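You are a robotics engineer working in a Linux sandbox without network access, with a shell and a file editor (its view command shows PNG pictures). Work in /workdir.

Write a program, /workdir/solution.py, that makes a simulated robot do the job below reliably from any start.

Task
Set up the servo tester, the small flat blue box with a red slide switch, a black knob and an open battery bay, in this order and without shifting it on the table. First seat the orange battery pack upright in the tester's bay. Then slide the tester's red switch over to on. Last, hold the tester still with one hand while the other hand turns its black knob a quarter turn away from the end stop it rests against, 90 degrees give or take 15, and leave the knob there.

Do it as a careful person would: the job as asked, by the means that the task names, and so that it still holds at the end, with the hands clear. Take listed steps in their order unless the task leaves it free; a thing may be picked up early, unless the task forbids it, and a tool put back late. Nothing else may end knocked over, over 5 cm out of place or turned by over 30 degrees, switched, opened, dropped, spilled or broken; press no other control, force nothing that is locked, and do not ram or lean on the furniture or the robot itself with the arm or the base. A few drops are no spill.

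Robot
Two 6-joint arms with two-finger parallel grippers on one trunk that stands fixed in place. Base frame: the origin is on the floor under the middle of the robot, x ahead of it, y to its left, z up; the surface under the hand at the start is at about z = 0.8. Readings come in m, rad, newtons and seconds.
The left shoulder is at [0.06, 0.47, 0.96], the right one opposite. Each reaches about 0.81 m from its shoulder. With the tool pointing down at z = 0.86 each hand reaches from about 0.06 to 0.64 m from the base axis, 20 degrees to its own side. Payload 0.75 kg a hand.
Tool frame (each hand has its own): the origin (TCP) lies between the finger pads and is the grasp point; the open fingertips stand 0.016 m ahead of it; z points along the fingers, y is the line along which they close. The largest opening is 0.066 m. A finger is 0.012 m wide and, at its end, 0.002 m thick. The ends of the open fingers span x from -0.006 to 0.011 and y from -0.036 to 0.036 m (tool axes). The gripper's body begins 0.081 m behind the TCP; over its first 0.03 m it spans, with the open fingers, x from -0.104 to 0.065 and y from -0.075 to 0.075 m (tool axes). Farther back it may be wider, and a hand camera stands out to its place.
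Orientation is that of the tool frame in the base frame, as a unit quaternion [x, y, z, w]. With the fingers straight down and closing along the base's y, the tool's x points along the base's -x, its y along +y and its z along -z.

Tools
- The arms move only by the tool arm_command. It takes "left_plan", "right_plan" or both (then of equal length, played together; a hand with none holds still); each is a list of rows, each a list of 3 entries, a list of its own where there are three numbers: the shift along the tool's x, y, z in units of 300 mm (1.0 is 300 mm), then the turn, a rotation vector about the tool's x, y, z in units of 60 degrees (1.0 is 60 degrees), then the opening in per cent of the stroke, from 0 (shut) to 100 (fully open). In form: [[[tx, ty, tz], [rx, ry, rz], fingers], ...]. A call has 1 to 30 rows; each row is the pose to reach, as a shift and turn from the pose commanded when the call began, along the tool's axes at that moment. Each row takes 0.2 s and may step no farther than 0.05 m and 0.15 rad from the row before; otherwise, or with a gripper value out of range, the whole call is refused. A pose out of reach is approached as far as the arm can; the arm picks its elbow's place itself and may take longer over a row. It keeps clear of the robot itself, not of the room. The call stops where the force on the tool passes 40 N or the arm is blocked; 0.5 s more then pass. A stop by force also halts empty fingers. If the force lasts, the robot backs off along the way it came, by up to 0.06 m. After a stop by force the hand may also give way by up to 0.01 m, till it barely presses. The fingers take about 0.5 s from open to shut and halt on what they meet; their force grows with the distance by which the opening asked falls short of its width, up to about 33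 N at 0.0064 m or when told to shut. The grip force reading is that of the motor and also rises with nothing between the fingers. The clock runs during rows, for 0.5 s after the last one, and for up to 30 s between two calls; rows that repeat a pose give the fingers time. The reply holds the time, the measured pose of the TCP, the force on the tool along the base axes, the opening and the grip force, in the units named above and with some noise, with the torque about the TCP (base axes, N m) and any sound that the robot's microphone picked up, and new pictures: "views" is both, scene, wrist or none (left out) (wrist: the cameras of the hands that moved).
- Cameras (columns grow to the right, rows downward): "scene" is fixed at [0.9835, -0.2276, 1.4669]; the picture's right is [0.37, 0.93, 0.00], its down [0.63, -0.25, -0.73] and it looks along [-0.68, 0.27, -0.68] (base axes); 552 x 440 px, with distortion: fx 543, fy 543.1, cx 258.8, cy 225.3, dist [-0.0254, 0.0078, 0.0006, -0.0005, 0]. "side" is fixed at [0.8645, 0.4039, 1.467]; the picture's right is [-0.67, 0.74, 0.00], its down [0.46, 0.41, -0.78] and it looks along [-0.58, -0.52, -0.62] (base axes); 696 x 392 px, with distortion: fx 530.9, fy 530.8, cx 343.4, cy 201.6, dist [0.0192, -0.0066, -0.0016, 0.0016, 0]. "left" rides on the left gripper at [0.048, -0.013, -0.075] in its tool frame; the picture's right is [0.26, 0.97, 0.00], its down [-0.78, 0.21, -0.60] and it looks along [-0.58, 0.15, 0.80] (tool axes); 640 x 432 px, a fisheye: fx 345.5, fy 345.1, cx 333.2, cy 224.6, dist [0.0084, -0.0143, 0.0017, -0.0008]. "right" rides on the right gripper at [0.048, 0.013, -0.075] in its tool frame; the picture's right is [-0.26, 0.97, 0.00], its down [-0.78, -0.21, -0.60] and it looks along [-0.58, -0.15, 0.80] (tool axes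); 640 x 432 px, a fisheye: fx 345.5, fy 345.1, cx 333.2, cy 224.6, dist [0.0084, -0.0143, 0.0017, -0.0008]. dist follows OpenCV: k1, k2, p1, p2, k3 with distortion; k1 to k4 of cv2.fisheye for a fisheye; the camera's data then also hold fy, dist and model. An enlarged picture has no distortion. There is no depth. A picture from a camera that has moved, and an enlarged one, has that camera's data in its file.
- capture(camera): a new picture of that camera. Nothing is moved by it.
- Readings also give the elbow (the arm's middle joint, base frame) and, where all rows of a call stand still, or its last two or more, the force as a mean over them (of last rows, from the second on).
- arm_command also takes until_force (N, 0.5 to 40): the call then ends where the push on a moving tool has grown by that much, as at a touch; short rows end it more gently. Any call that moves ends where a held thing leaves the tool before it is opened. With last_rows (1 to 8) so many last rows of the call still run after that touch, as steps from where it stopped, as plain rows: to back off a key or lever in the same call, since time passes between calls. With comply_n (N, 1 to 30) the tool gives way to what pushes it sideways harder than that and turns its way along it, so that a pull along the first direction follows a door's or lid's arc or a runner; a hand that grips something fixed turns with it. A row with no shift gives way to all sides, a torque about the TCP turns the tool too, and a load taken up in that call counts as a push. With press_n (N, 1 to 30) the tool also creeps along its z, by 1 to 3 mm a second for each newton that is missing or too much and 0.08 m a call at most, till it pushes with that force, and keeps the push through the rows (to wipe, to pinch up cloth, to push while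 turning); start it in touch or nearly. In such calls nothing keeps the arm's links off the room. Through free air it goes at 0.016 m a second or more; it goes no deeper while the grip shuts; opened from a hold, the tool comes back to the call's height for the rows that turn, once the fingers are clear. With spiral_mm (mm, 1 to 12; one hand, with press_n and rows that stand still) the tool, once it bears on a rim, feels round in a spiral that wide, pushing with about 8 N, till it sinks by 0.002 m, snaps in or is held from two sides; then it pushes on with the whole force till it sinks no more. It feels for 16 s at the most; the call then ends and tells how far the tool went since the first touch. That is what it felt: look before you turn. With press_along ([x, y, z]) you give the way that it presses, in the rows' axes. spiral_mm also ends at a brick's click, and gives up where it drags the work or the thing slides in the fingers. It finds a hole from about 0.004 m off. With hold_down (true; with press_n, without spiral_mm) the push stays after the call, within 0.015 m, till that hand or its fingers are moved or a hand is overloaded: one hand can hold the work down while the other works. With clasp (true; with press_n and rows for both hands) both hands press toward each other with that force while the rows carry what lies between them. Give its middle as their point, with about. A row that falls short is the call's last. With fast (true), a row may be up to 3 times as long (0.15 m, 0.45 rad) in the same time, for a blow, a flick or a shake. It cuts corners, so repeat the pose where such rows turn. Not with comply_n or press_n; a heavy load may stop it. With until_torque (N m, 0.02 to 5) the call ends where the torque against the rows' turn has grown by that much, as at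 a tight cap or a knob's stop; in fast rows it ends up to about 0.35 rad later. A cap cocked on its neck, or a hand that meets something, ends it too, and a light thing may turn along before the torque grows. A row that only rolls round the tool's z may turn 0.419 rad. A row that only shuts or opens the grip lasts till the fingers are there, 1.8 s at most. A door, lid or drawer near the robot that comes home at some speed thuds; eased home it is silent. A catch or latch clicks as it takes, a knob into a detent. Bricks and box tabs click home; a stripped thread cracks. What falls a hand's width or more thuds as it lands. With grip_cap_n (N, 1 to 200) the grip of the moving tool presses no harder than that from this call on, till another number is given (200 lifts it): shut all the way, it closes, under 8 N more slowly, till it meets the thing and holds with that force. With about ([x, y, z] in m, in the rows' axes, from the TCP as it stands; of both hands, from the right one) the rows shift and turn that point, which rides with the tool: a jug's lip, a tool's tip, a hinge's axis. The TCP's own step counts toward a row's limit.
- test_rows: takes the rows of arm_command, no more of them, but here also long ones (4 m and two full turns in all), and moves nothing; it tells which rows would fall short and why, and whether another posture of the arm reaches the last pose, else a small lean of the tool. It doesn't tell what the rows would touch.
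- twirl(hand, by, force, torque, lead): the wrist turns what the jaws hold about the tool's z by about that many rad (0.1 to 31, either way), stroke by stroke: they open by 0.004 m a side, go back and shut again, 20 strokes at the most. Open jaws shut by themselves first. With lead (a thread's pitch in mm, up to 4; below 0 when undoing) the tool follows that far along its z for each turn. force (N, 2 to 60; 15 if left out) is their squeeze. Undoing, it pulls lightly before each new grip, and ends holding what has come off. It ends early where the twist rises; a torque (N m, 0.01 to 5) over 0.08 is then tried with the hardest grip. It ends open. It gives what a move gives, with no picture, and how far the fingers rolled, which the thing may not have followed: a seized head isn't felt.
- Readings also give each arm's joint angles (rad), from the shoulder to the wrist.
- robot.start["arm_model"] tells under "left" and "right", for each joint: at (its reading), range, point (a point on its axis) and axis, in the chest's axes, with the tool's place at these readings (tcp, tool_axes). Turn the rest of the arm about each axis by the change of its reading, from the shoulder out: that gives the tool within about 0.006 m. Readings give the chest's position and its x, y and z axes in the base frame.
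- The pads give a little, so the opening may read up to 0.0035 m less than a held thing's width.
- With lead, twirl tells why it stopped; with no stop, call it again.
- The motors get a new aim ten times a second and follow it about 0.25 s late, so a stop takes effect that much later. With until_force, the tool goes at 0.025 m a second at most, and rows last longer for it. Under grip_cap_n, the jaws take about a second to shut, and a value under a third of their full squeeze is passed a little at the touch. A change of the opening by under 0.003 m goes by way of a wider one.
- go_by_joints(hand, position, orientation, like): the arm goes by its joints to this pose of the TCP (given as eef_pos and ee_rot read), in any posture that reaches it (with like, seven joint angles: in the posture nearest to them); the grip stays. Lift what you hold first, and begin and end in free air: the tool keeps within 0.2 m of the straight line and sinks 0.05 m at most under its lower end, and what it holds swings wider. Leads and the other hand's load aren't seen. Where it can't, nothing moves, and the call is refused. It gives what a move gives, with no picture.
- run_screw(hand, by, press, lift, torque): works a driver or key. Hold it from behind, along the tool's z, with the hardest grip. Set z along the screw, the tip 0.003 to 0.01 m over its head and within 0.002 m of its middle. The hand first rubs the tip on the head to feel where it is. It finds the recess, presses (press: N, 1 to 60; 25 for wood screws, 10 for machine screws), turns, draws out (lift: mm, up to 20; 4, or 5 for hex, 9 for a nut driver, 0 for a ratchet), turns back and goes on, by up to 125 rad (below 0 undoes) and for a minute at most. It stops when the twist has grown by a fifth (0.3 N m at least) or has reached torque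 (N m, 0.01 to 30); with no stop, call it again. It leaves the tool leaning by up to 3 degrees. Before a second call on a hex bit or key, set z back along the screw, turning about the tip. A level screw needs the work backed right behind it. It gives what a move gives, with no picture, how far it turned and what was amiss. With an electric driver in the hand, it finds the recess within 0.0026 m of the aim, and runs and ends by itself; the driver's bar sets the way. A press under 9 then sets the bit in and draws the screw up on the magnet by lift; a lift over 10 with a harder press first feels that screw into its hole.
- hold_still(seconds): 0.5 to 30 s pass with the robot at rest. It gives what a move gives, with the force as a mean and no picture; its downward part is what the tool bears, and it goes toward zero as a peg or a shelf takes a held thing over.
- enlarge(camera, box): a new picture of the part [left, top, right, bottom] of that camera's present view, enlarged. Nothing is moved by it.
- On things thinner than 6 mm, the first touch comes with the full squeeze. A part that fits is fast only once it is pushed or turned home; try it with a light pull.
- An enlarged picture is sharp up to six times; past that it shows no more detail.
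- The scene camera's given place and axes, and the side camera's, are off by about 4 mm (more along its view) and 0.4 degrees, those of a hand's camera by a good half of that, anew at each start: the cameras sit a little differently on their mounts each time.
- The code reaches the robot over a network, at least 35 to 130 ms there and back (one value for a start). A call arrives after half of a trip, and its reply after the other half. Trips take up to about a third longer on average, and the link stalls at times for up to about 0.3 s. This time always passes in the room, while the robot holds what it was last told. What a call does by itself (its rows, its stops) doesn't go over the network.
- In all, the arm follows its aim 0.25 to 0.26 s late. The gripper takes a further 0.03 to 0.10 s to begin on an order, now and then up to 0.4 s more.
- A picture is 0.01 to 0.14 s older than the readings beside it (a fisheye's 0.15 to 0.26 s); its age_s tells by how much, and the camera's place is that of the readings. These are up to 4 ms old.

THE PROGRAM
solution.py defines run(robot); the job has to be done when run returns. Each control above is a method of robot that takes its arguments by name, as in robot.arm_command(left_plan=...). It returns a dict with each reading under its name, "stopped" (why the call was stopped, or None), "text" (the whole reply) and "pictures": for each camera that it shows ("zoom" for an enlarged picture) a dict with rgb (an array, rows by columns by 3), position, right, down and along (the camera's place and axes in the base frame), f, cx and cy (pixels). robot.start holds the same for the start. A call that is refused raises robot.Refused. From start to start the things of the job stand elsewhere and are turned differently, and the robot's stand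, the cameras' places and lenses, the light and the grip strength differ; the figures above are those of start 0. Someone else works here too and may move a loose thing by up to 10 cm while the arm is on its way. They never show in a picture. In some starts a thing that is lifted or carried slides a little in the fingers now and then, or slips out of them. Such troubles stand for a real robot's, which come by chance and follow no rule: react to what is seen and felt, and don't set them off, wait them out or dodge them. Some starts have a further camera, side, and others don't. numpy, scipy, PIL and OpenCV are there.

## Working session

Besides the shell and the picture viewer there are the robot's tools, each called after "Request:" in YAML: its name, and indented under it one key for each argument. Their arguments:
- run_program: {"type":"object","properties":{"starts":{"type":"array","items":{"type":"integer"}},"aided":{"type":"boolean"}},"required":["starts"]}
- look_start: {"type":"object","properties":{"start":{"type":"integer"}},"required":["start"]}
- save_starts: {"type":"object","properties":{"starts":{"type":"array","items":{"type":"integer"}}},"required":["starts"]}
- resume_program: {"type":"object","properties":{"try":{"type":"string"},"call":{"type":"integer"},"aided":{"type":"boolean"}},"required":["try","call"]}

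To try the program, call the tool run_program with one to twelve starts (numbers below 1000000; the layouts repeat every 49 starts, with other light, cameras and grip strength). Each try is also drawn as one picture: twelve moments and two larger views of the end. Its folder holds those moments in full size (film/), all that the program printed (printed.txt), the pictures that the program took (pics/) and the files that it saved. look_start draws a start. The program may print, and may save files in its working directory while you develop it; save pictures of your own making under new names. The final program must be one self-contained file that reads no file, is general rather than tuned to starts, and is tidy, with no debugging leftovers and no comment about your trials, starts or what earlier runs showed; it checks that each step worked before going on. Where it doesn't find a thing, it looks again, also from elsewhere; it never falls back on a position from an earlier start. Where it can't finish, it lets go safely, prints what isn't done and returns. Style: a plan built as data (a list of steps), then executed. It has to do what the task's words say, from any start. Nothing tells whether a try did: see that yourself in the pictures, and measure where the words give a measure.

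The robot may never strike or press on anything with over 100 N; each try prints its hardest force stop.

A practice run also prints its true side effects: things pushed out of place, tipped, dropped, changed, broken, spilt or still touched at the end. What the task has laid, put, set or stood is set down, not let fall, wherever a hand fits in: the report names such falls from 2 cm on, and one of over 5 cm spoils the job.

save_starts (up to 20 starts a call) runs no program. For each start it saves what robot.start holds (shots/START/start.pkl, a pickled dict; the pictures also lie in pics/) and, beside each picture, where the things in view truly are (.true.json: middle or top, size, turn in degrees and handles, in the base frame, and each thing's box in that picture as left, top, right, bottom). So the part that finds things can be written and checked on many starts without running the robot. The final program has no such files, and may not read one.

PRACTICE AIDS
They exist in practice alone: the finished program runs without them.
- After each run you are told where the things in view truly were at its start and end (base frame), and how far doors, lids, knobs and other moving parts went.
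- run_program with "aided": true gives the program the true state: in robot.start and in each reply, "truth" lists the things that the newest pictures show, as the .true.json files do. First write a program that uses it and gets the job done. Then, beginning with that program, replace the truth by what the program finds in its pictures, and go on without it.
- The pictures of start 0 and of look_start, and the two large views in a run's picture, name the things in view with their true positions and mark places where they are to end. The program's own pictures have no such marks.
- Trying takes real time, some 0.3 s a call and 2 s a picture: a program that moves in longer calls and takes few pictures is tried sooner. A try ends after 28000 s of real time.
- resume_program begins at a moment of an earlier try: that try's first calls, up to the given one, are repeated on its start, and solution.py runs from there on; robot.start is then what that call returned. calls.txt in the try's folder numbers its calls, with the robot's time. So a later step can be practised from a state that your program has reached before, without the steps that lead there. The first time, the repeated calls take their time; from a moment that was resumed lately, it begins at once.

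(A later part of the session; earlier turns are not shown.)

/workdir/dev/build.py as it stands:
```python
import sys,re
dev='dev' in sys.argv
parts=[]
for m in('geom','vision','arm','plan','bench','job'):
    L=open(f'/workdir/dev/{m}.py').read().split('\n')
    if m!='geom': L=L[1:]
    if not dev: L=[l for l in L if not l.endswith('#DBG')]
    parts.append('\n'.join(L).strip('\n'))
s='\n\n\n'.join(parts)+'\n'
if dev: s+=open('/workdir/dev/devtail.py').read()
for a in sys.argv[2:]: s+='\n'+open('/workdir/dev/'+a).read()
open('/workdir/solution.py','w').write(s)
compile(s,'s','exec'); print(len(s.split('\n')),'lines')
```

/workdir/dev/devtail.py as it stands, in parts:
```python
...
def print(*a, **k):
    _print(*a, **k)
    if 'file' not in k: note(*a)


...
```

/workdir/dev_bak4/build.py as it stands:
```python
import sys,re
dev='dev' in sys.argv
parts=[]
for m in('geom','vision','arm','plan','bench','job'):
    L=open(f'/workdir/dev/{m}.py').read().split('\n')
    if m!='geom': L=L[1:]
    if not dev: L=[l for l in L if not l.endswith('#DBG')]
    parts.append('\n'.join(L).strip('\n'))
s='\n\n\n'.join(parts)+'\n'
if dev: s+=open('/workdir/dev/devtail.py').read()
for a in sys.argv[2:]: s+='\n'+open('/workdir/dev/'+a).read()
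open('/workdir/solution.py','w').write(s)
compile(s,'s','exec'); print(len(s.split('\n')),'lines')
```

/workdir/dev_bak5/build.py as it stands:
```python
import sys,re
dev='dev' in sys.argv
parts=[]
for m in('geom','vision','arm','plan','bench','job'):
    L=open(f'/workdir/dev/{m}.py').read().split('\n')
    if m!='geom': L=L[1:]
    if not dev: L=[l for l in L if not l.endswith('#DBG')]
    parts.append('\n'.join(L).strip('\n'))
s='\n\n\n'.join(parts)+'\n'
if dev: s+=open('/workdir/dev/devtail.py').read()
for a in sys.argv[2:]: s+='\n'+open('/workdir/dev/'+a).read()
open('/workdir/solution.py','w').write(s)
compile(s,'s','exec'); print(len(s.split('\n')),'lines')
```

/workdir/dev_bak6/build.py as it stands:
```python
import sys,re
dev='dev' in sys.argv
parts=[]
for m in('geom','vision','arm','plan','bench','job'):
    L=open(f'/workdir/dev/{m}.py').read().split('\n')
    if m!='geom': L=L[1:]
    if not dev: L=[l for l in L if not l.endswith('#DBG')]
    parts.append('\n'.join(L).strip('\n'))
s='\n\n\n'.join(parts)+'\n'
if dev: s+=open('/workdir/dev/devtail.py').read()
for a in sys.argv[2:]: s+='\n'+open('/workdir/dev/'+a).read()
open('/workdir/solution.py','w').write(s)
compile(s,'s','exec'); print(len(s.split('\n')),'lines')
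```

Request:
run_program:
  starts: [686049,686108,686160,686224,686282,686342,686343,686402,686454,686518,686576,686636]
  aided: true

```text
start 686049: the program ran to its end; ended at 287 s after 153 calls; force stops 0; side effects: none; picture: runs/045_start686049/film.png
truly, at the start (base frame, m): battery pack middle [0.489, 0.146, 0.836], turned -95.0 degrees; servo tester bay top [0.548, -0.033, 0.822], turned 14.0 degrees; servo tester switch middle [0.551, -0.079, 0.825], slid to 0.0 (shut 0.0, open 0.012); servo tester middle [0.59, -0.045, 0.822], turned 14.0 degrees; servo tester knob middle [0.627, -0.054, 0.826], turned to -70.0 degrees (shut -70.0, open 70.0)
truly, at the end (base frame, m): battery pack middle [0.547, -0.031, 0.858], turned -168.0 degrees; servo tester bay top [0.547, -0.031, 0.822], turned 13.0 degrees; servo tester switch middle [0.561, -0.075, 0.825], slid to 0.012 (shut 0.0, open 0.012); servo tester middle [0.588, -0.044, 0.822], turned 13.0 degrees; servo tester knob middle [0.626, -0.054, 0.826], turned to 15.2 degrees (shut -70.0, open 70.0)
truly, parts that move: servo tester switch slides from 0 (shut) to 12 (open) mm: 0 at the start, 0 to 12 on the way, 12 at the end; servo tester knob turns from -70 (shut) to 70 (open) degrees: -70 at the start, -70 to 15.2 on the way, 15.2 at the end; servo tester bay contact slides from 0 (shut) to 2 (open) mm: -0 at the start, -0 to 2.1 on the way, 2 at the end; throttle knob turns from -60 (shut) to 60 (open) degrees: -60 at the start, -60 to -60 on the way, -60 at the end; thrust stand arming switch slides from 0 (shut) to 12 (open) mm: 0 at the start, 0 to 0 on the way, 0 at the end
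All steps are done.
calls 153 pictures 58 clock 287.2

start 686108: the program ran to its end; ended at 244 s after 144 calls; force stops 0; side effects: none; picture: runs/045_start686108/film.png
truly, at the start (base frame, m): battery pack middle [0.422, 0.283, 0.836], turned -141.0 degrees; servo tester bay top [0.514, -0.085, 0.822], turned 7.0 degrees; servo tester switch middle [0.511, -0.131, 0.825], slid to 0.0 (shut 0.0, open 0.012); servo tester middle [0.554, -0.102, 0.822], turned 7.0 degrees; servo tester knob middle [0.59, -0.116, 0.826], turned to -70.0 degrees (shut -70.0, open 70.0); extension lead plug middle [0.552, -0.084, 0.825], turned 7.0 degrees
truly, at the end (base frame, m): battery pack middle [0.513, -0.084, 0.858], turned -173.0 degrees; servo tester bay top [0.513, -0.084, 0.822], turned 7.0 degrees; servo tester switch middle [0.523, -0.129, 0.825], slid to 0.012 (shut 0.0, open 0.012); servo tester middle [0.554, -0.101, 0.822], turned 7.0 degrees; servo tester knob middle [0.589, -0.115, 0.826], turned to 19.9 degrees (shut -70.0, open 70.0); extension lead plug middle [0.551, -0.084, 0.825], turned 7.0 degrees
truly, parts that move: servo tester switch slides from 0 (shut) to 12 (open) mm: 0 at the start, 0 to 12 on the way, 12 at the end; servo tester knob turns from -70 (shut) to 70 (open) degrees: -70 at the start, -70 to 19.9 on the way, 19.9 at the end; servo tester bay contact slides from 0 (shut) to 2 (open) mm: -0 at the start, -0 to -0 on the way, -0 at the end; throttle knob turns from -60 (shut) to 60 (open) degrees: -60 at the start, -60 to -60 on the way, -60 at the end; thrust stand arming switch slides from 0 (shut) to 12 (open) mm: 0 at the start, 0 to 0 on the way, 0 at the end; port aileron turns from -18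 (shut) to 18 (open) degrees: 0 at the start, 0 to 0 on the way, 0 at the end
All steps are done.
calls 144 pictures 65 clock 243.8

start 686160: the program ran to its end; ended at 256 s after 160 calls; force stops 0; side effects: none; picture: runs/045_start686160/film.png
truly, at the start (base frame, m): battery pack middle [0.491, 0.204, 0.836], turned 169.0 degrees; servo tester bay top [0.584, -0.198, 0.822], turned 148.0 degrees; servo tester switch middle [0.615, -0.163, 0.825], slid to 0.0 (shut 0.0, open 0.012); servo tester middle [0.563, -0.159, 0.822], turned 148.0 degrees; servo tester knob middle [0.543, -0.126, 0.826], turned to -70.0 degrees (shut -70.0, open 70.0); extension lead plug middle [0.554, -0.174, 0.825], turned 148.0 degrees
truly, at the end (base frame, m): battery pack middle [0.585, -0.196, 0.858], turned -30.0 degrees; servo tester bay top [0.586, -0.197, 0.822], turned 150.0 degrees; servo tester switch middle [0.606, -0.155, 0.825], slid to 0.012 (shut 0.0, open 0.012); servo tester middle [0.564, -0.158, 0.822], turned 150.0 degrees; servo tester knob middle [0.544, -0.126, 0.826], turned to 19.8 degrees (shut -70.0, open 70.0); extension lead plug middle [0.555, -0.174, 0.825], turned 150.0 degrees
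truly, parts that move: servo tester switch slides from 0 (shut) to 12 (open) mm: 0 at the start, 0 to 12 on the way, 12 at the end; servo tester knob turns from -70 (shut) to 70 (open) degrees: -70 at the start, -70 to 19.8 on the way, 19.8 at the end; servo tester bay contact slides from 0 (shut) to 2 (open) mm: -0 at the start, -0 to 2.1 on the way, 2 at the end; thrust stand arming switch slides from 0 (shut) to 12 (open) mm: 0 at the start, 0 to 0 on the way, 0 at the end; throttle knob turns from -60 (shut) to 60 (open) degrees: -60 at the start, -60 to -60 on the way, -60 at the end; port aileron turns from -18 (shut) to 18 (open) degrees: 0 at the start, 0 to 0 on the way, 0 at the end; second folding propeller half turns from 0 (shut) to 85 (open) degrees: -0 at the start, -0 to -0 on the way, -0 at the end
All steps are done.
calls 160 pictures 76 clock 255.9

start 686224: the program ran to its end; ended at 266 s after 155 calls; force stops 0; side effects: none; picture: runs/045_start686224/film.png
truly, at the start (base frame, m): battery pack middle [0.325, 0.14, 0.836], turned 162.0 degrees; servo tester bay top [0.527, -0.163, 0.822], turned 65.0 degrees; servo tester switch middle [0.566, -0.19, 0.825], slid to 0.0 (shut 0.0, open 0.012); servo tester middle [0.563, -0.138, 0.822], turned 65.0 degrees; servo tester knob middle [0.593, -0.115, 0.826], turned to -70.0 degrees (shut -70.0, open 70.0); banana plug middle [0.694, -0.171, 0.803], turned 107.0 degrees; servo extension lead middle [0.67, -0.044, 0.806]
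truly, at the end (base frame, m): battery pack middle [0.528, -0.164, 0.858], turned 66.0 degrees; servo tester bay top [0.529, -0.164, 0.822], turned 67.0 degrees; servo tester switch middle [0.573, -0.179, 0.825], slid to 0.012 (shut 0.0, open 0.012); servo tester middle [0.565, -0.138, 0.822], turned 67.0 degrees; servo tester knob middle [0.595, -0.114, 0.826], turned to 20.6 degrees (shut -70.0, open 70.0); extension lead plug middle [0.548, -0.131, 0.825], turned 67.0 degrees
truly, parts that move: servo tester switch slides from 0 (shut) to 12 (open) mm: 0 at the start, 0 to 12 on the way, 12 at the end; servo tester knob turns from -70 (shut) to 70 (open) degrees: -70 at the start, -70 to 20.6 on the way, 20.6 at the end; servo tester bay contact slides from 0 (shut) to 2 (open) mm: -0 at the start, -0 to 2.1 on the way, 2 at the end; throttle knob turns from -60 (shut) to 60 (open) degrees: -60 at the start, -60 to -60 on the way, -60 at the end; thrust stand arming switch slides from 0 (shut) to 12 (open) mm: 0 at the start, 0 to 0 on the way, 0 at the end
All steps are done.
calls 155 pictures 61 clock 265.6

start 686282: the program ran to its end; ended at 289 s after 163 calls; force stops 0; side effects: none; picture: runs/045_start686282/film.png
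truly, at the start (base frame, m): battery pack middle [0.314, 0.077, 0.836], turned 93.0 degrees; servo tester bay top [0.535, 0.0, 0.822], turned -9.0 degrees; servo tester switch middle [0.52, -0.045, 0.825], slid to 0.0 (shut 0.0, open 0.012); servo tester middle [0.569, -0.028, 0.822], turned -9.0 degrees; servo tester knob middle [0.6, -0.051, 0.826], turned to -70.0 degrees (shut -70.0, open 70.0); extension lead plug middle [0.572, -0.01, 0.825], turned -9.0 degrees
truly, at the end (base frame, m): battery pack middle [0.535, -0.001, 0.858], turned 170.0 degrees; servo tester bay top [0.535, 0.0, 0.822], turned -9.0 degrees; servo tester switch middle [0.532, -0.046, 0.825], slid to 0.012 (shut 0.0, open 0.012); servo tester middle [0.569, -0.028, 0.822], turned -9.0 degrees; servo tester knob middle [0.6, -0.051, 0.826], turned to 21.3 degrees (shut -70.0, open 70.0); banana plug middle [0.694, -0.221, 0.803], turned 107.0 degrees
truly, parts that move: servo tester switch slides from 0 (shut) to 12 (open) mm: 0 at the start, 0 to 12 on the way, 12 at the end; servo tester knob turns from -70 (shut) to 70 (open) degrees: -70 at the start, -70 to 21.3 on the way, 21.3 at the end; thrust stand arming switch slides from 0 (shut) to 12 (open) mm: 0 at the start, 0 to 0 on the way, 0 at the end; throttle knob turns from -60 (shut) to 60 (open) degrees: -60 at the start, -60 to -60 on the way, -60 at the end; servo tester bay contact slides from 0 (shut) to 2 (open) mm: -0 at the start, -0 to 2.1 on the way, 2 at the end
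While trying to seat the battery pack in the bay: the battery pack has slipped out of the fingers.
All steps are done.
calls 163 pictures 75 clock 288.7

start 686342: the program ran to its end; ended at 244 s after 149 calls; force stops 0; side effects: none; picture: runs/045_start686342/film.png
truly, at the start (base frame, m): battery pack middle [0.376, 0.012, 0.836], turned 47.0 degrees; servo tester bay top [0.579, -0.202, 0.822], turned 87.0 degrees; servo tester switch middle [0.624, -0.212, 0.825], slid to 0.0 (shut 0.0, open 0.012); servo tester middle [0.603, -0.165, 0.822], turned 87.0 degrees; servo tester knob middle [0.623, -0.132, 0.826], turned to -70.0 degrees (shut -70.0, open 70.0)
truly, at the end (base frame, m): battery pack middle [0.578, -0.203, 0.858], turned 87.0 degrees; servo tester bay top [0.579, -0.201, 0.822], turned 87.0 degrees; servo tester switch middle [0.626, -0.199, 0.825], slid to 0.012 (shut 0.0, open 0.012); servo tester middle [0.603, -0.164, 0.822], turned 87.0 degrees; servo tester knob middle [0.623, -0.131, 0.826], turned to 20.6 degrees (shut -70.0, open 70.0); extension lead plug middle [0.585, -0.163, 0.825], turned 87.0 degrees
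truly, parts that move: servo tester switch slides from 0 (shut) to 12 (open) mm: 0 at the start, 0 to 12 on the way, 12 at the end; servo tester knob turns from -70 (shut) to 70 (open) degrees: -70 at the start, -70 to 20.6 on the way, 20.6 at the end; servo tester bay contact slides from 0 (shut) to 2 (open) mm: -0 at the start, -0 to 2.1 on the way, 2 at the end; throttle knob turns from -60 (shut) to 60 (open) degrees: -60 at the start, -60 to -60 on the way, -60 at the end; second folding propeller half turns from 0 (shut) to 85 (open) degrees: -0 at the start, -0 to -0 on the way, -0 at the end; thrust stand arming switch slides from 0 (shut) to 12 (open) mm: 0 at the start, 0 to 0 on the way, 0 at the end; port aileron turns from -18 (shut) to 18 (open) degrees: 0 at the start, 0 to 0 on the way, 0 at the end
All steps are done.
calls 149 pictures 66 clock 243.8

start 686343: the program ran to its end; ended at 252 s after 136 calls; force stops 0; side effects: none; picture: runs/045_start686343/film.png
truly, at the start (base frame, m): battery pack middle [0.489, 0.146, 0.836], turned -95.0 degrees; servo tester bay top [0.548, -0.033, 0.822], turned 14.0 degrees; servo tester switch middle [0.551, -0.079, 0.825], slid to 0.0 (shut 0.0, open 0.012); servo tester middle [0.59, -0.045, 0.822], turned 14.0 degrees; servo tester knob middle [0.627, -0.054, 0.826], turned to -70.0 degrees (shut -70.0, open 70.0)
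truly, at the end (base frame, m): battery pack middle [0.547, -0.031, 0.858], turned -168.0 degrees; servo tester bay top [0.546, -0.031, 0.822], turned 12.0 degrees; servo tester switch middle [0.56, -0.075, 0.825], slid to 0.012 (shut 0.0, open 0.012); servo tester middle [0.588, -0.044, 0.822], turned 12.0 degrees; servo tester knob middle [0.625, -0.054, 0.826], turned to 18.6 degrees (shut -70.0, open 70.0)
truly, parts that move: servo tester switch slides from 0 (shut) to 12 (open) mm: 0 at the start, 0 to 12 on the way, 12 at the end; servo tester knob turns from -70 (shut) to 70 (open) degrees: -70 at the start, -70 to 18.9 on the way, 18.6 at the end; servo tester bay contact slides from 0 (shut) to 2 (open) mm: -0 at the start, -0 to 2.1 on the way, 2 at the end; throttle knob turns from -60 (shut) to 60 (open) degrees: -60 at the start, -60 to -60 on the way, -60 at the end; thrust stand arming switch slides from 0 (shut) to 12 (open) mm: 0 at the start, 0 to 0 on the way, 0 at the end
All steps are done.
calls 136 pictures 54 clock 252.3

start 686402: the program ran to its end; ended at 239 s after 141 calls; force stops 0; side effects: none; picture: runs/045_start686402/film.png
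truly, at the start (base frame, m): battery pack middle [0.422, 0.283, 0.836], turned -141.0 degrees; servo tester bay top [0.514, -0.085, 0.822], turned 7.0 degrees; servo tester switch middle [0.511, -0.131, 0.825], slid to 0.0 (shut 0.0, open 0.012); servo tester middle [0.554, -0.102, 0.822], turned 7.0 degrees; servo tester knob middle [0.59, -0.116, 0.826], turned to -70.0 degrees (shut -70.0, open 70.0)
truly, at the end (base frame, m): battery pack middle [0.513, -0.083, 0.858], turned -174.0 degrees; servo tester bay top [0.513, -0.084, 0.822], turned 6.0 degrees; servo tester switch middle [0.522, -0.13, 0.825], slid to 0.012 (shut 0.0, open 0.012); servo tester middle [0.553, -0.102, 0.822], turned 6.0 degrees; servo tester knob middle [0.589, -0.116, 0.826], turned to 19.9 degrees (shut -70.0, open 70.0); extension lead plug middle [0.551, -0.084, 0.825], turned 6.0 degrees
truly, parts that move: servo tester switch slides from 0 (shut) to 12 (open) mm: 0 at the start, 0 to 12 on the way, 12 at the end; servo tester knob turns from -70 (shut) to 70 (open) degrees: -70 at the start, -70 to 20.1 on the way, 19.9 at the end; servo tester bay contact slides from 0 (shut) to 2 (open) mm: -0 at the start, -0 to 2.1 on the way, 2 at the end; thrust stand arming switch slides from 0 (shut) to 12 (open) mm: 0 at the start, 0 to 0 on the way, 0 at the end; throttle knob turns from -60 (shut) to 60 (open) degrees: -60 at the start, -60 to -60 on the way, -60 at the end; second table drawer unit drawer slides from 0 (shut) to 445 (open) mm: 0 at the start, 0 to 0 on the way, 0 at the end; port aileron turns from -18 (shut) to 18 (open) degrees: 0 at the start, 0 to 0 on the way, 0 at the end; second folding propeller half turns from 0 (shut) to 85 (open) degrees: -0 at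 the start, -0 to -0 on the way, -0 at the end
All steps are done.
calls 141 pictures 65 clock 238.7

start 686454: the program ran to its end; ended at 308 s after 208 calls; force stops 0; side effects: none; picture: runs/045_start686454/film.png
truly, at the start (base frame, m): battery pack middle [0.491, 0.204, 0.836], turned 169.0 degrees; servo tester bay top [0.584, -0.198, 0.822], turned 148.0 degrees; servo tester switch middle [0.615, -0.163, 0.825], slid to 0.0 (shut 0.0, open 0.012); servo tester middle [0.563, -0.159, 0.822], turned 148.0 degrees; servo tester knob middle [0.543, -0.126, 0.826], turned to -70.0 degrees (shut -70.0, open 70.0); extension lead plug middle [0.554, -0.174, 0.825], turned 148.0 degrees; servo extension lead middle [0.697, -0.084, 0.813]; banana plug middle [0.694, -0.121, 0.803], turned 107.0 degrees
truly, at the end (base frame, m): battery pack middle [0.581, -0.197, 0.858], turned 149.0 degrees; servo tester bay top [0.583, -0.197, 0.822], turned 149.0 degrees; servo tester switch middle [0.604, -0.155, 0.825], slid to 0.012 (shut 0.0, open 0.012); servo tester middle [0.562, -0.158, 0.822], turned 149.0 degrees; servo tester knob middle [0.543, -0.125, 0.826], turned to 19.8 degrees (shut -70.0, open 70.0); extension lead plug middle [0.553, -0.174, 0.825], turned 149.0 degrees
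truly, parts that move: servo tester switch slides from 0 (shut) to 12 (open) mm: 0 at the start, 0 to 12 on the way, 12 at the end; servo tester knob turns from -70 (shut) to 70 (open) degrees: -70 at the start, -70 to 19.8 on the way, 19.8 at the end; servo tester bay contact slides from 0 (shut) to 2 (open) mm: -0 at the start, -0 to 2.1 on the way, 2 at the end; thrust stand arming switch slides from 0 (shut) to 12 (open) mm: 0 at the start, 0 to 0 on the way, 0 at the end; throttle knob turns from -60 (shut) to 60 (open) degrees: -60 at the start, -60 to -60 on the way, -60 at the end; port aileron turns from -18 (shut) to 18 (open) degrees: 0 at the start, 0 to 0 on the way, 0 at the end; second folding propeller half turns from 0 (shut) to 85 (open) degrees: -0 at the start, -0 to -0 on the way, -0 at the end
While trying to seat the battery pack in the bay: the battery pack has slipped out of the fingers.
All steps are done.
calls 208 pictures 106 clock 308.2

start 686518: the program ran to its end; ended at 258 s after 159 calls; force stops 0; side effects: none; picture: runs/045_start686518/film.png
truly, at the start (base frame, m): battery pack middle [0.325, 0.14, 0.836], turned 162.0 degrees; servo tester bay top [0.527, -0.163, 0.822], turned 65.0 degrees; servo tester switch middle [0.566, -0.19, 0.825], slid to 0.0 (shut 0.0, open 0.012); servo tester middle [0.563, -0.138, 0.822], turned 65.0 degrees; servo tester knob middle [0.593, -0.115, 0.826], turned to -70.0 degrees (shut -70.0, open 70.0)
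truly, at the end (base frame, m): battery pack middle [0.528, -0.165, 0.858], turned 66.0 degrees; servo tester bay top [0.529, -0.164, 0.822], turned 66.0 degrees; servo tester switch middle [0.573, -0.179, 0.825], slid to 0.012 (shut 0.0, open 0.012); servo tester middle [0.564, -0.138, 0.822], turned 66.0 degrees; servo tester knob middle [0.594, -0.114, 0.826], turned to 20.5 degrees (shut -70.0, open 70.0); extension lead plug middle [0.548, -0.131, 0.825], turned 66.0 degrees
truly, parts that move: servo tester switch slides from 0 (shut) to 12 (open) mm: 0 at the start, 0 to 12 on the way, 12 at the end; servo tester knob turns from -70 (shut) to 70 (open) degrees: -70 at the start, -70 to 20.5 on the way, 20.5 at the end; servo tester bay contact slides from 0 (shut) to 2 (open) mm: -0 at the start, -0 to 2.1 on the way, 2 at the end; throttle knob turns from -60 (shut) to 60 (open) degrees: -60 at the start, -60 to -60 on the way, -60 at the end; thrust stand arming switch slides from 0 (shut) to 12 (open) mm: 0 at the start, 0 to 0 on the way, 0 at the end
All steps are done.
calls 159 pictures 64 clock 258.2

start 686576: the program ran to its end; ended at 249 s after 144 calls; force stops 0; side effects: none; picture: runs/045_start686576/film.png
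truly, at the start (base frame, m): battery pack middle [0.314, 0.077, 0.836], turned 93.0 degrees; servo tester bay top [0.535, 0.0, 0.822], turned -9.0 degrees; servo tester switch middle [0.52, -0.044, 0.825], slid to 0.0 (shut 0.0, open 0.012); servo tester middle [0.569, -0.028, 0.822], turned -9.0 degrees; servo tester knob middle [0.6, -0.051, 0.826], turned to -70.0 degrees (shut -70.0, open 70.0)
truly, at the end (base frame, m): battery pack middle [0.533, 0.0, 0.858], turned 171.0 degrees; servo tester bay top [0.535, 0.0, 0.822], turned -9.0 degrees; servo tester switch middle [0.531, -0.046, 0.825], slid to 0.012 (shut 0.0, open 0.012); servo tester middle [0.569, -0.028, 0.822], turned -9.0 degrees; servo tester knob middle [0.599, -0.052, 0.826], turned to 20.3 degrees (shut -70.0, open 70.0); banana plug middle [0.694, -0.221, 0.803], turned 107.0 degrees
truly, parts that move: servo tester switch slides from 0 (shut) to 12 (open) mm: 0 at the start, 0 to 12 on the way, 12 at the end; servo tester knob turns from -70 (shut) to 70 (open) degrees: -70 at the start, -70 to 20.4 on the way, 20.3 at the end; thrust stand arming switch slides from 0 (shut) to 12 (open) mm: 0 at the start, 0 to 0 on the way, 0 at the end; throttle knob turns from -60 (shut) to 60 (open) degrees: -60 at the start, -60 to -60 on the way, -60 at the end; servo tester bay contact slides from 0 (shut) to 2 (open) mm: -0 at the start, -0 to 2.1 on the way, 2 at the end
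All steps are done.
calls 144 pictures 66 clock 249.2

start 686636: the program ran to its end; ended at 272 s after 183 calls; force stops 0; side effects: none; picture: runs/045_start686636/film.png
truly, at the start (base frame, m): battery pack middle [0.376, 0.012, 0.836], turned 47.0 degrees; servo tester bay top [0.579, -0.202, 0.822], turned 87.0 degrees; servo tester switch middle [0.624, -0.212, 0.825], slid to 0.0 (shut 0.0, open 0.012); servo tester middle [0.603, -0.165, 0.822], turned 87.0 degrees; servo tester knob middle [0.623, -0.132, 0.826], turned to -70.0 degrees (shut -70.0, open 70.0); banana plug middle [0.694, -0.171, 0.803], turned 107.0 degrees
truly, at the end (base frame, m): battery pack middle [0.578, -0.202, 0.858], turned 87.0 degrees; servo tester bay top [0.579, -0.201, 0.822], turned 87.0 degrees; servo tester switch middle [0.625, -0.2, 0.825], slid to 0.012 (shut 0.0, open 0.012); servo tester middle [0.603, -0.165, 0.822], turned 87.0 degrees; servo tester knob middle [0.623, -0.132, 0.826], turned to 20.7 degrees (shut -70.0, open 70.0); extension lead plug middle [0.585, -0.164, 0.825], turned 87.0 degrees
truly, parts that move: servo tester switch slides from 0 (shut) to 12 (open) mm: 0 at the start, 0 to 12 on the way, 12 at the end; servo tester knob turns from -70 (shut) to 70 (open) degrees: -70 at the start, -70 to 20.7 on the way, 20.7 at the end; servo tester bay contact slides from 0 (shut) to 2 (open) mm: -0 at the start, -0 to 2.1 on the way, 2 at the end; throttle knob turns from -60 (shut) to 60 (open) degrees: -60 at the start, -60 to -60 on the way, -60 at the end; second folding propeller half turns from 0 (shut) to 85 (open) degrees: -0 at the start, -0 to -0 on the way, -0 at the end; thrust stand arming switch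 slides from 0 (shut) to 12 (open) mm: 0 at the start, 0 to 0 on the way, 0 at the end; port aileron turns from -18 (shut) to 18 (open) degrees: 0 at the start, 0 to 0 on the way, 0 at the end
All steps are done.
calls 183 pictures 86 clock 272.1
```

```bash
cd /workdir; python3 dev/shifts.py 045 | head -12 | cut -c1-190; for d in runs/045_*; do echo "$(basename $d) $(grep -E '^turned' $d/notes.txt | tail -1 | cut -c1-90) $(grep -E 'press (left|right)' $d/notes.txt | tail -1 | sed 's/.*\] \[/F [/')"; done; grep -c '!!' runs/045_*/notes.txt | grep -v ':0'
```

```text
045_start686049 seat 0.0/0.0 slide 0.0/0.0 turn 1.7/-1.1 true 2.2/1 |  | cost 5.7 r tilt52 bank  0 bend0.62 lift1.27 -22 hold l tilt60 bank  0 bend0.72 lift1.26 [50. 37. 25.]
045_start686224 seat 0.0/0.0 slide 0.0/0.0 turn 1.7/1.0 true 2.0/2 |  | cost 9.6 r tilt32 bank-16 bend0.84 lift1.06 -15 hold l tilt66 bank-18 bend0.80 lift1.26 [56. 38. 26.]
045_start686343 seat 0.0/0.0 slide 0.0/0.0 turn 2.1/-1.8 true 2.2/2 |  | cost 5.8 r tilt56 bank  0 bend0.62 lift1.28 -22 hold l tilt60 bank  0 bend0.71 lift1.26 [50. 37. 25.]
12 [[0.  0.  0.9 1.  1. ]
 [0.  0.  1.6 1.6 1.2]
 [0.  0.  1.7 2.2 2. ]
 [0.1 0.  2.1 2.2 2. ]]
045_start686049 turned 86.02524805711616 holder [3.1 0.1 -1.0 | -0.1 -0.1 -0.2] F [16.8, -11.1, 13.7]
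045_start686108 turned 89.7353867150178 holder [1.9 2.4 1.3 | -0.2 0.0 1.2] F [0.9, -2.0, 19.6]
045_start686160 turned 90.39211680494931 holder [3.6 1.9 0.3 | -0.4 0.5 -0.7] F [11.7, -6.7, 15.5]
045_start686224 turned 90.4042591194594 holder [2.2 1.2 -0.4 | -0.0 0.2 -0.2] F [6.0, -7.0, 16.5]
045_start686282 turned 91.15245243007398 holder [0.9 0.8 1.1 | -0.0 0.1 0.0] F [-3.6, 5.6, 20.5]
045_start686342 turned 90.42566181080412 holder [2.3 0.6 0.1 | 0.0 0.3 -0.2] F [-1.8, -0.9, 16.1]
045_start686343 turned 90.87386499547658 holder [2.0 -0.6 -0.5 | 0.4 0.5 0.1] F [-4.7, 1.9, 19.3]
045_start686402 turned 89.96695803421015 holder [2.6 4.0 1.3 | -0.7 -0.0 1.1] F [1.9, -5.2, 15.5]
045_start686454 turned 89.76294299651418 holder [2.9 2.9 -0.6 | -0.2 0.3 -0.5] F [8.4, -7.3, 14.1]
045_start686518 turned 90.24044684872953 holder [1.3 1.8 1.3 | 0.1 0.0 0.5] F [-8.1, 4.9, 21.7]
045_start686576 turned 91.1304907790276 holder [1.6 1.5 -0.5 | 0.1 0.3 -0.3] F [2.3, -5.7, 17.6]
045_start686636 turned 90.37220947851334 holder [2.0 2.7 0.5 | -0.2 0.3 -0.4] F [1.2, -2.0, 15.8]
runs/045_start686282/notes.txt:1
runs/045_start686454/notes.txt:1
```

```bash
cd /workdir/dev; python3 build.py; cd ..; diff final_v1.py solution.py; awk 'length>120' solution.py; python3 -m pyflakes solution.py 2>&1 | head
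```

```text
1717 lines
576a577
> SHOULDER_END = 1.41                         # the shoulder takes no command to go lower
676c677
<         """How awkward each pose is for the arm; infinite near a joint's end or a straight joint."""
---
>         """How awkward each pose is for the arm; steep and then infinite toward a joint's end or a straight joint."""
679,680c680,681
<         fine = (lift < 1.36) & (bend > 0.4) & (bend < 2.6) & (np.abs(roll) < 1.7)
<         fine &= (pitch > 0.3) & (pitch < 2.05) & (np.abs(spin) < 2.85)
---
>         fine = (lift < SHOULDER_END - 0.015) & (bend > 0.4) & (bend < 2.6) & (np.abs(roll) < 2.5)
>         fine &= (pitch > 0.22) & (pitch < 2.05) & (np.abs(spin) < 2.85)
683c684,685
<         return np.where(fine, cost, np.inf)
---
>         steep = np.maximum([80 * (lift - 1.36), 2 * (np.abs(roll) - 1.7), 20 * (0.3 - pitch)], 0).sum(0)
>         return np.where(fine, cost + steep, np.inf)
929c931,933
<         self.pressing = [start + self.lead(force) * s for s in (0, 0.2, 0.4, 0.6, 0.8, 1, 1)]
---
>         lead = self.lead(force)
>         lead *= np.clip((SHOULDER_END - start[1]) / lead[1], 0, 1)
>         self.pressing = [start + lead * s for s in (0, 0.2, 0.4, 0.6, 0.8, 1, 1)]
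957a962
> AWKWARD = 6.0                               # price from which a wider search is worth while
958a964,966
> # Azimuths, tilts and rolls of the holding hand, in degrees: the usual ones, and those for the very end of its reach.
> HOLD_LEANS = [(range(-75, 76, 15), (10, 20, 30, 40, 48, 54, 60), (-80, -40, -20, 0, 20, 40, 80)),
>               (range(-24, 25, 3), range(54, 71, 2), (-40, -30, -20, 20, 30, 40))]
1095c1103
< def hold_options(arm, tester):
---
> def hold_options(arm, tester, leans):
1102,1103c1110
<     poses, lean_price = touches(arm, carry(tester, np.vstack([points[free], rim])) + UP * SHORT,
<                                 range(-75, 76, 15), (10, 20, 30, 40, 48, 54, 60), (-80, -40, -20, 0, 20, 40, 80))
---
>     poses, lean_price = touches(arm, carry(tester, np.vstack([points[free], rim])) + UP * SHORT, *leans)
1161,1162c1168,1171
<     for arm, other in (arms, arms[::-1]):
<         hold_cost, holds = hold_options(other, tester)
---
>     for leans, (arm, other) in itertools.product(HOLD_LEANS, (arms, arms[::-1])):
>         if leans is not HOLD_LEANS[0] and best[0] < AWKWARD:
>             break
>         hold_cost, holds = hold_options(other, tester, leans)
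python3.13: No module named pyflakes
```

```bash
cd /workdir; grep -h '!!' runs/045_start686282/notes.txt runs/045_start686454/notes.txt | cut -c1-170; cp solution.py final_v2.py; python3 - <<'E'
import os,collections,random,glob
c=collections.Counter(); used=set(int(s) for s in os.listdir('shots') if s.isdigit())
for d in os.listdir('runs'):
    if '_start' not in d: continue
    r,s=d.split('_start'); s=int(s.split('_')[0]); used.add(s)
    if int(r[:3])>=30: c[s%49]+=1
order=sorted(range(49),key=lambda l:(c[l],l))
print([(l,c[l]) for l in order])
random.seed(2312)
def fresh(l):
    while True:
        s=49*random.randrange(100,20400)+l
        if s not in used: used.add(s); return s
for i in range(3): print([fresh(l) for l in order[12*i:12*i+12]])
print([fresh(l) for l in order[36:]])
E
```

```text
   !! left stopped in row 11 (left hand): the held thing left the tool; the commanded pose is now the measured one []
   !! left stopped in row 11 (left hand): the held thing left the tool; the commanded pose is now the measured one []
[(1, 0), (3, 0), (15, 0), (19, 0), (20, 0), (21, 0), (31, 0), (2, 1), (4, 1), (5, 1), (7, 1), (8, 1), (9, 1), (16, 1), (17, 1), (23, 1), (24, 1), (29, 1), (30, 1), (32, 1), (35, 1), (38, 1), (39, 1), (41, 1), (42, 1), (43, 1), (44, 1), (45, 1), (46, 1), (47, 1), (10, 2), (13, 2), (18, 2), (22, 2), (25, 2), (27, 2), (33, 2), (36, 2), (37, 2), (11, 4), (12, 4), (14, 4), (34, 4), (26, 5), (40, 5), (0, 6), (6, 6), (48, 7), (28, 12)]
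[760628, 19407, 867119, 453269, 164121, 538678, 643450, 211094, 838247, 594718, 891268, 754755]
[63807, 820031, 224241, 72200, 884768, 392078, 632767, 228813, 189322, 832303, 462550, 464120]
[327166, 738816, 853820, 234804, 110247, 262050, 274704, 333899, 888780, 656475, 83913, 36385]
[870861, 171683, 28555, 374861, 872898, 251433, 136940, 428090, 515079, 271705, 691592, 677179, 142765]
```

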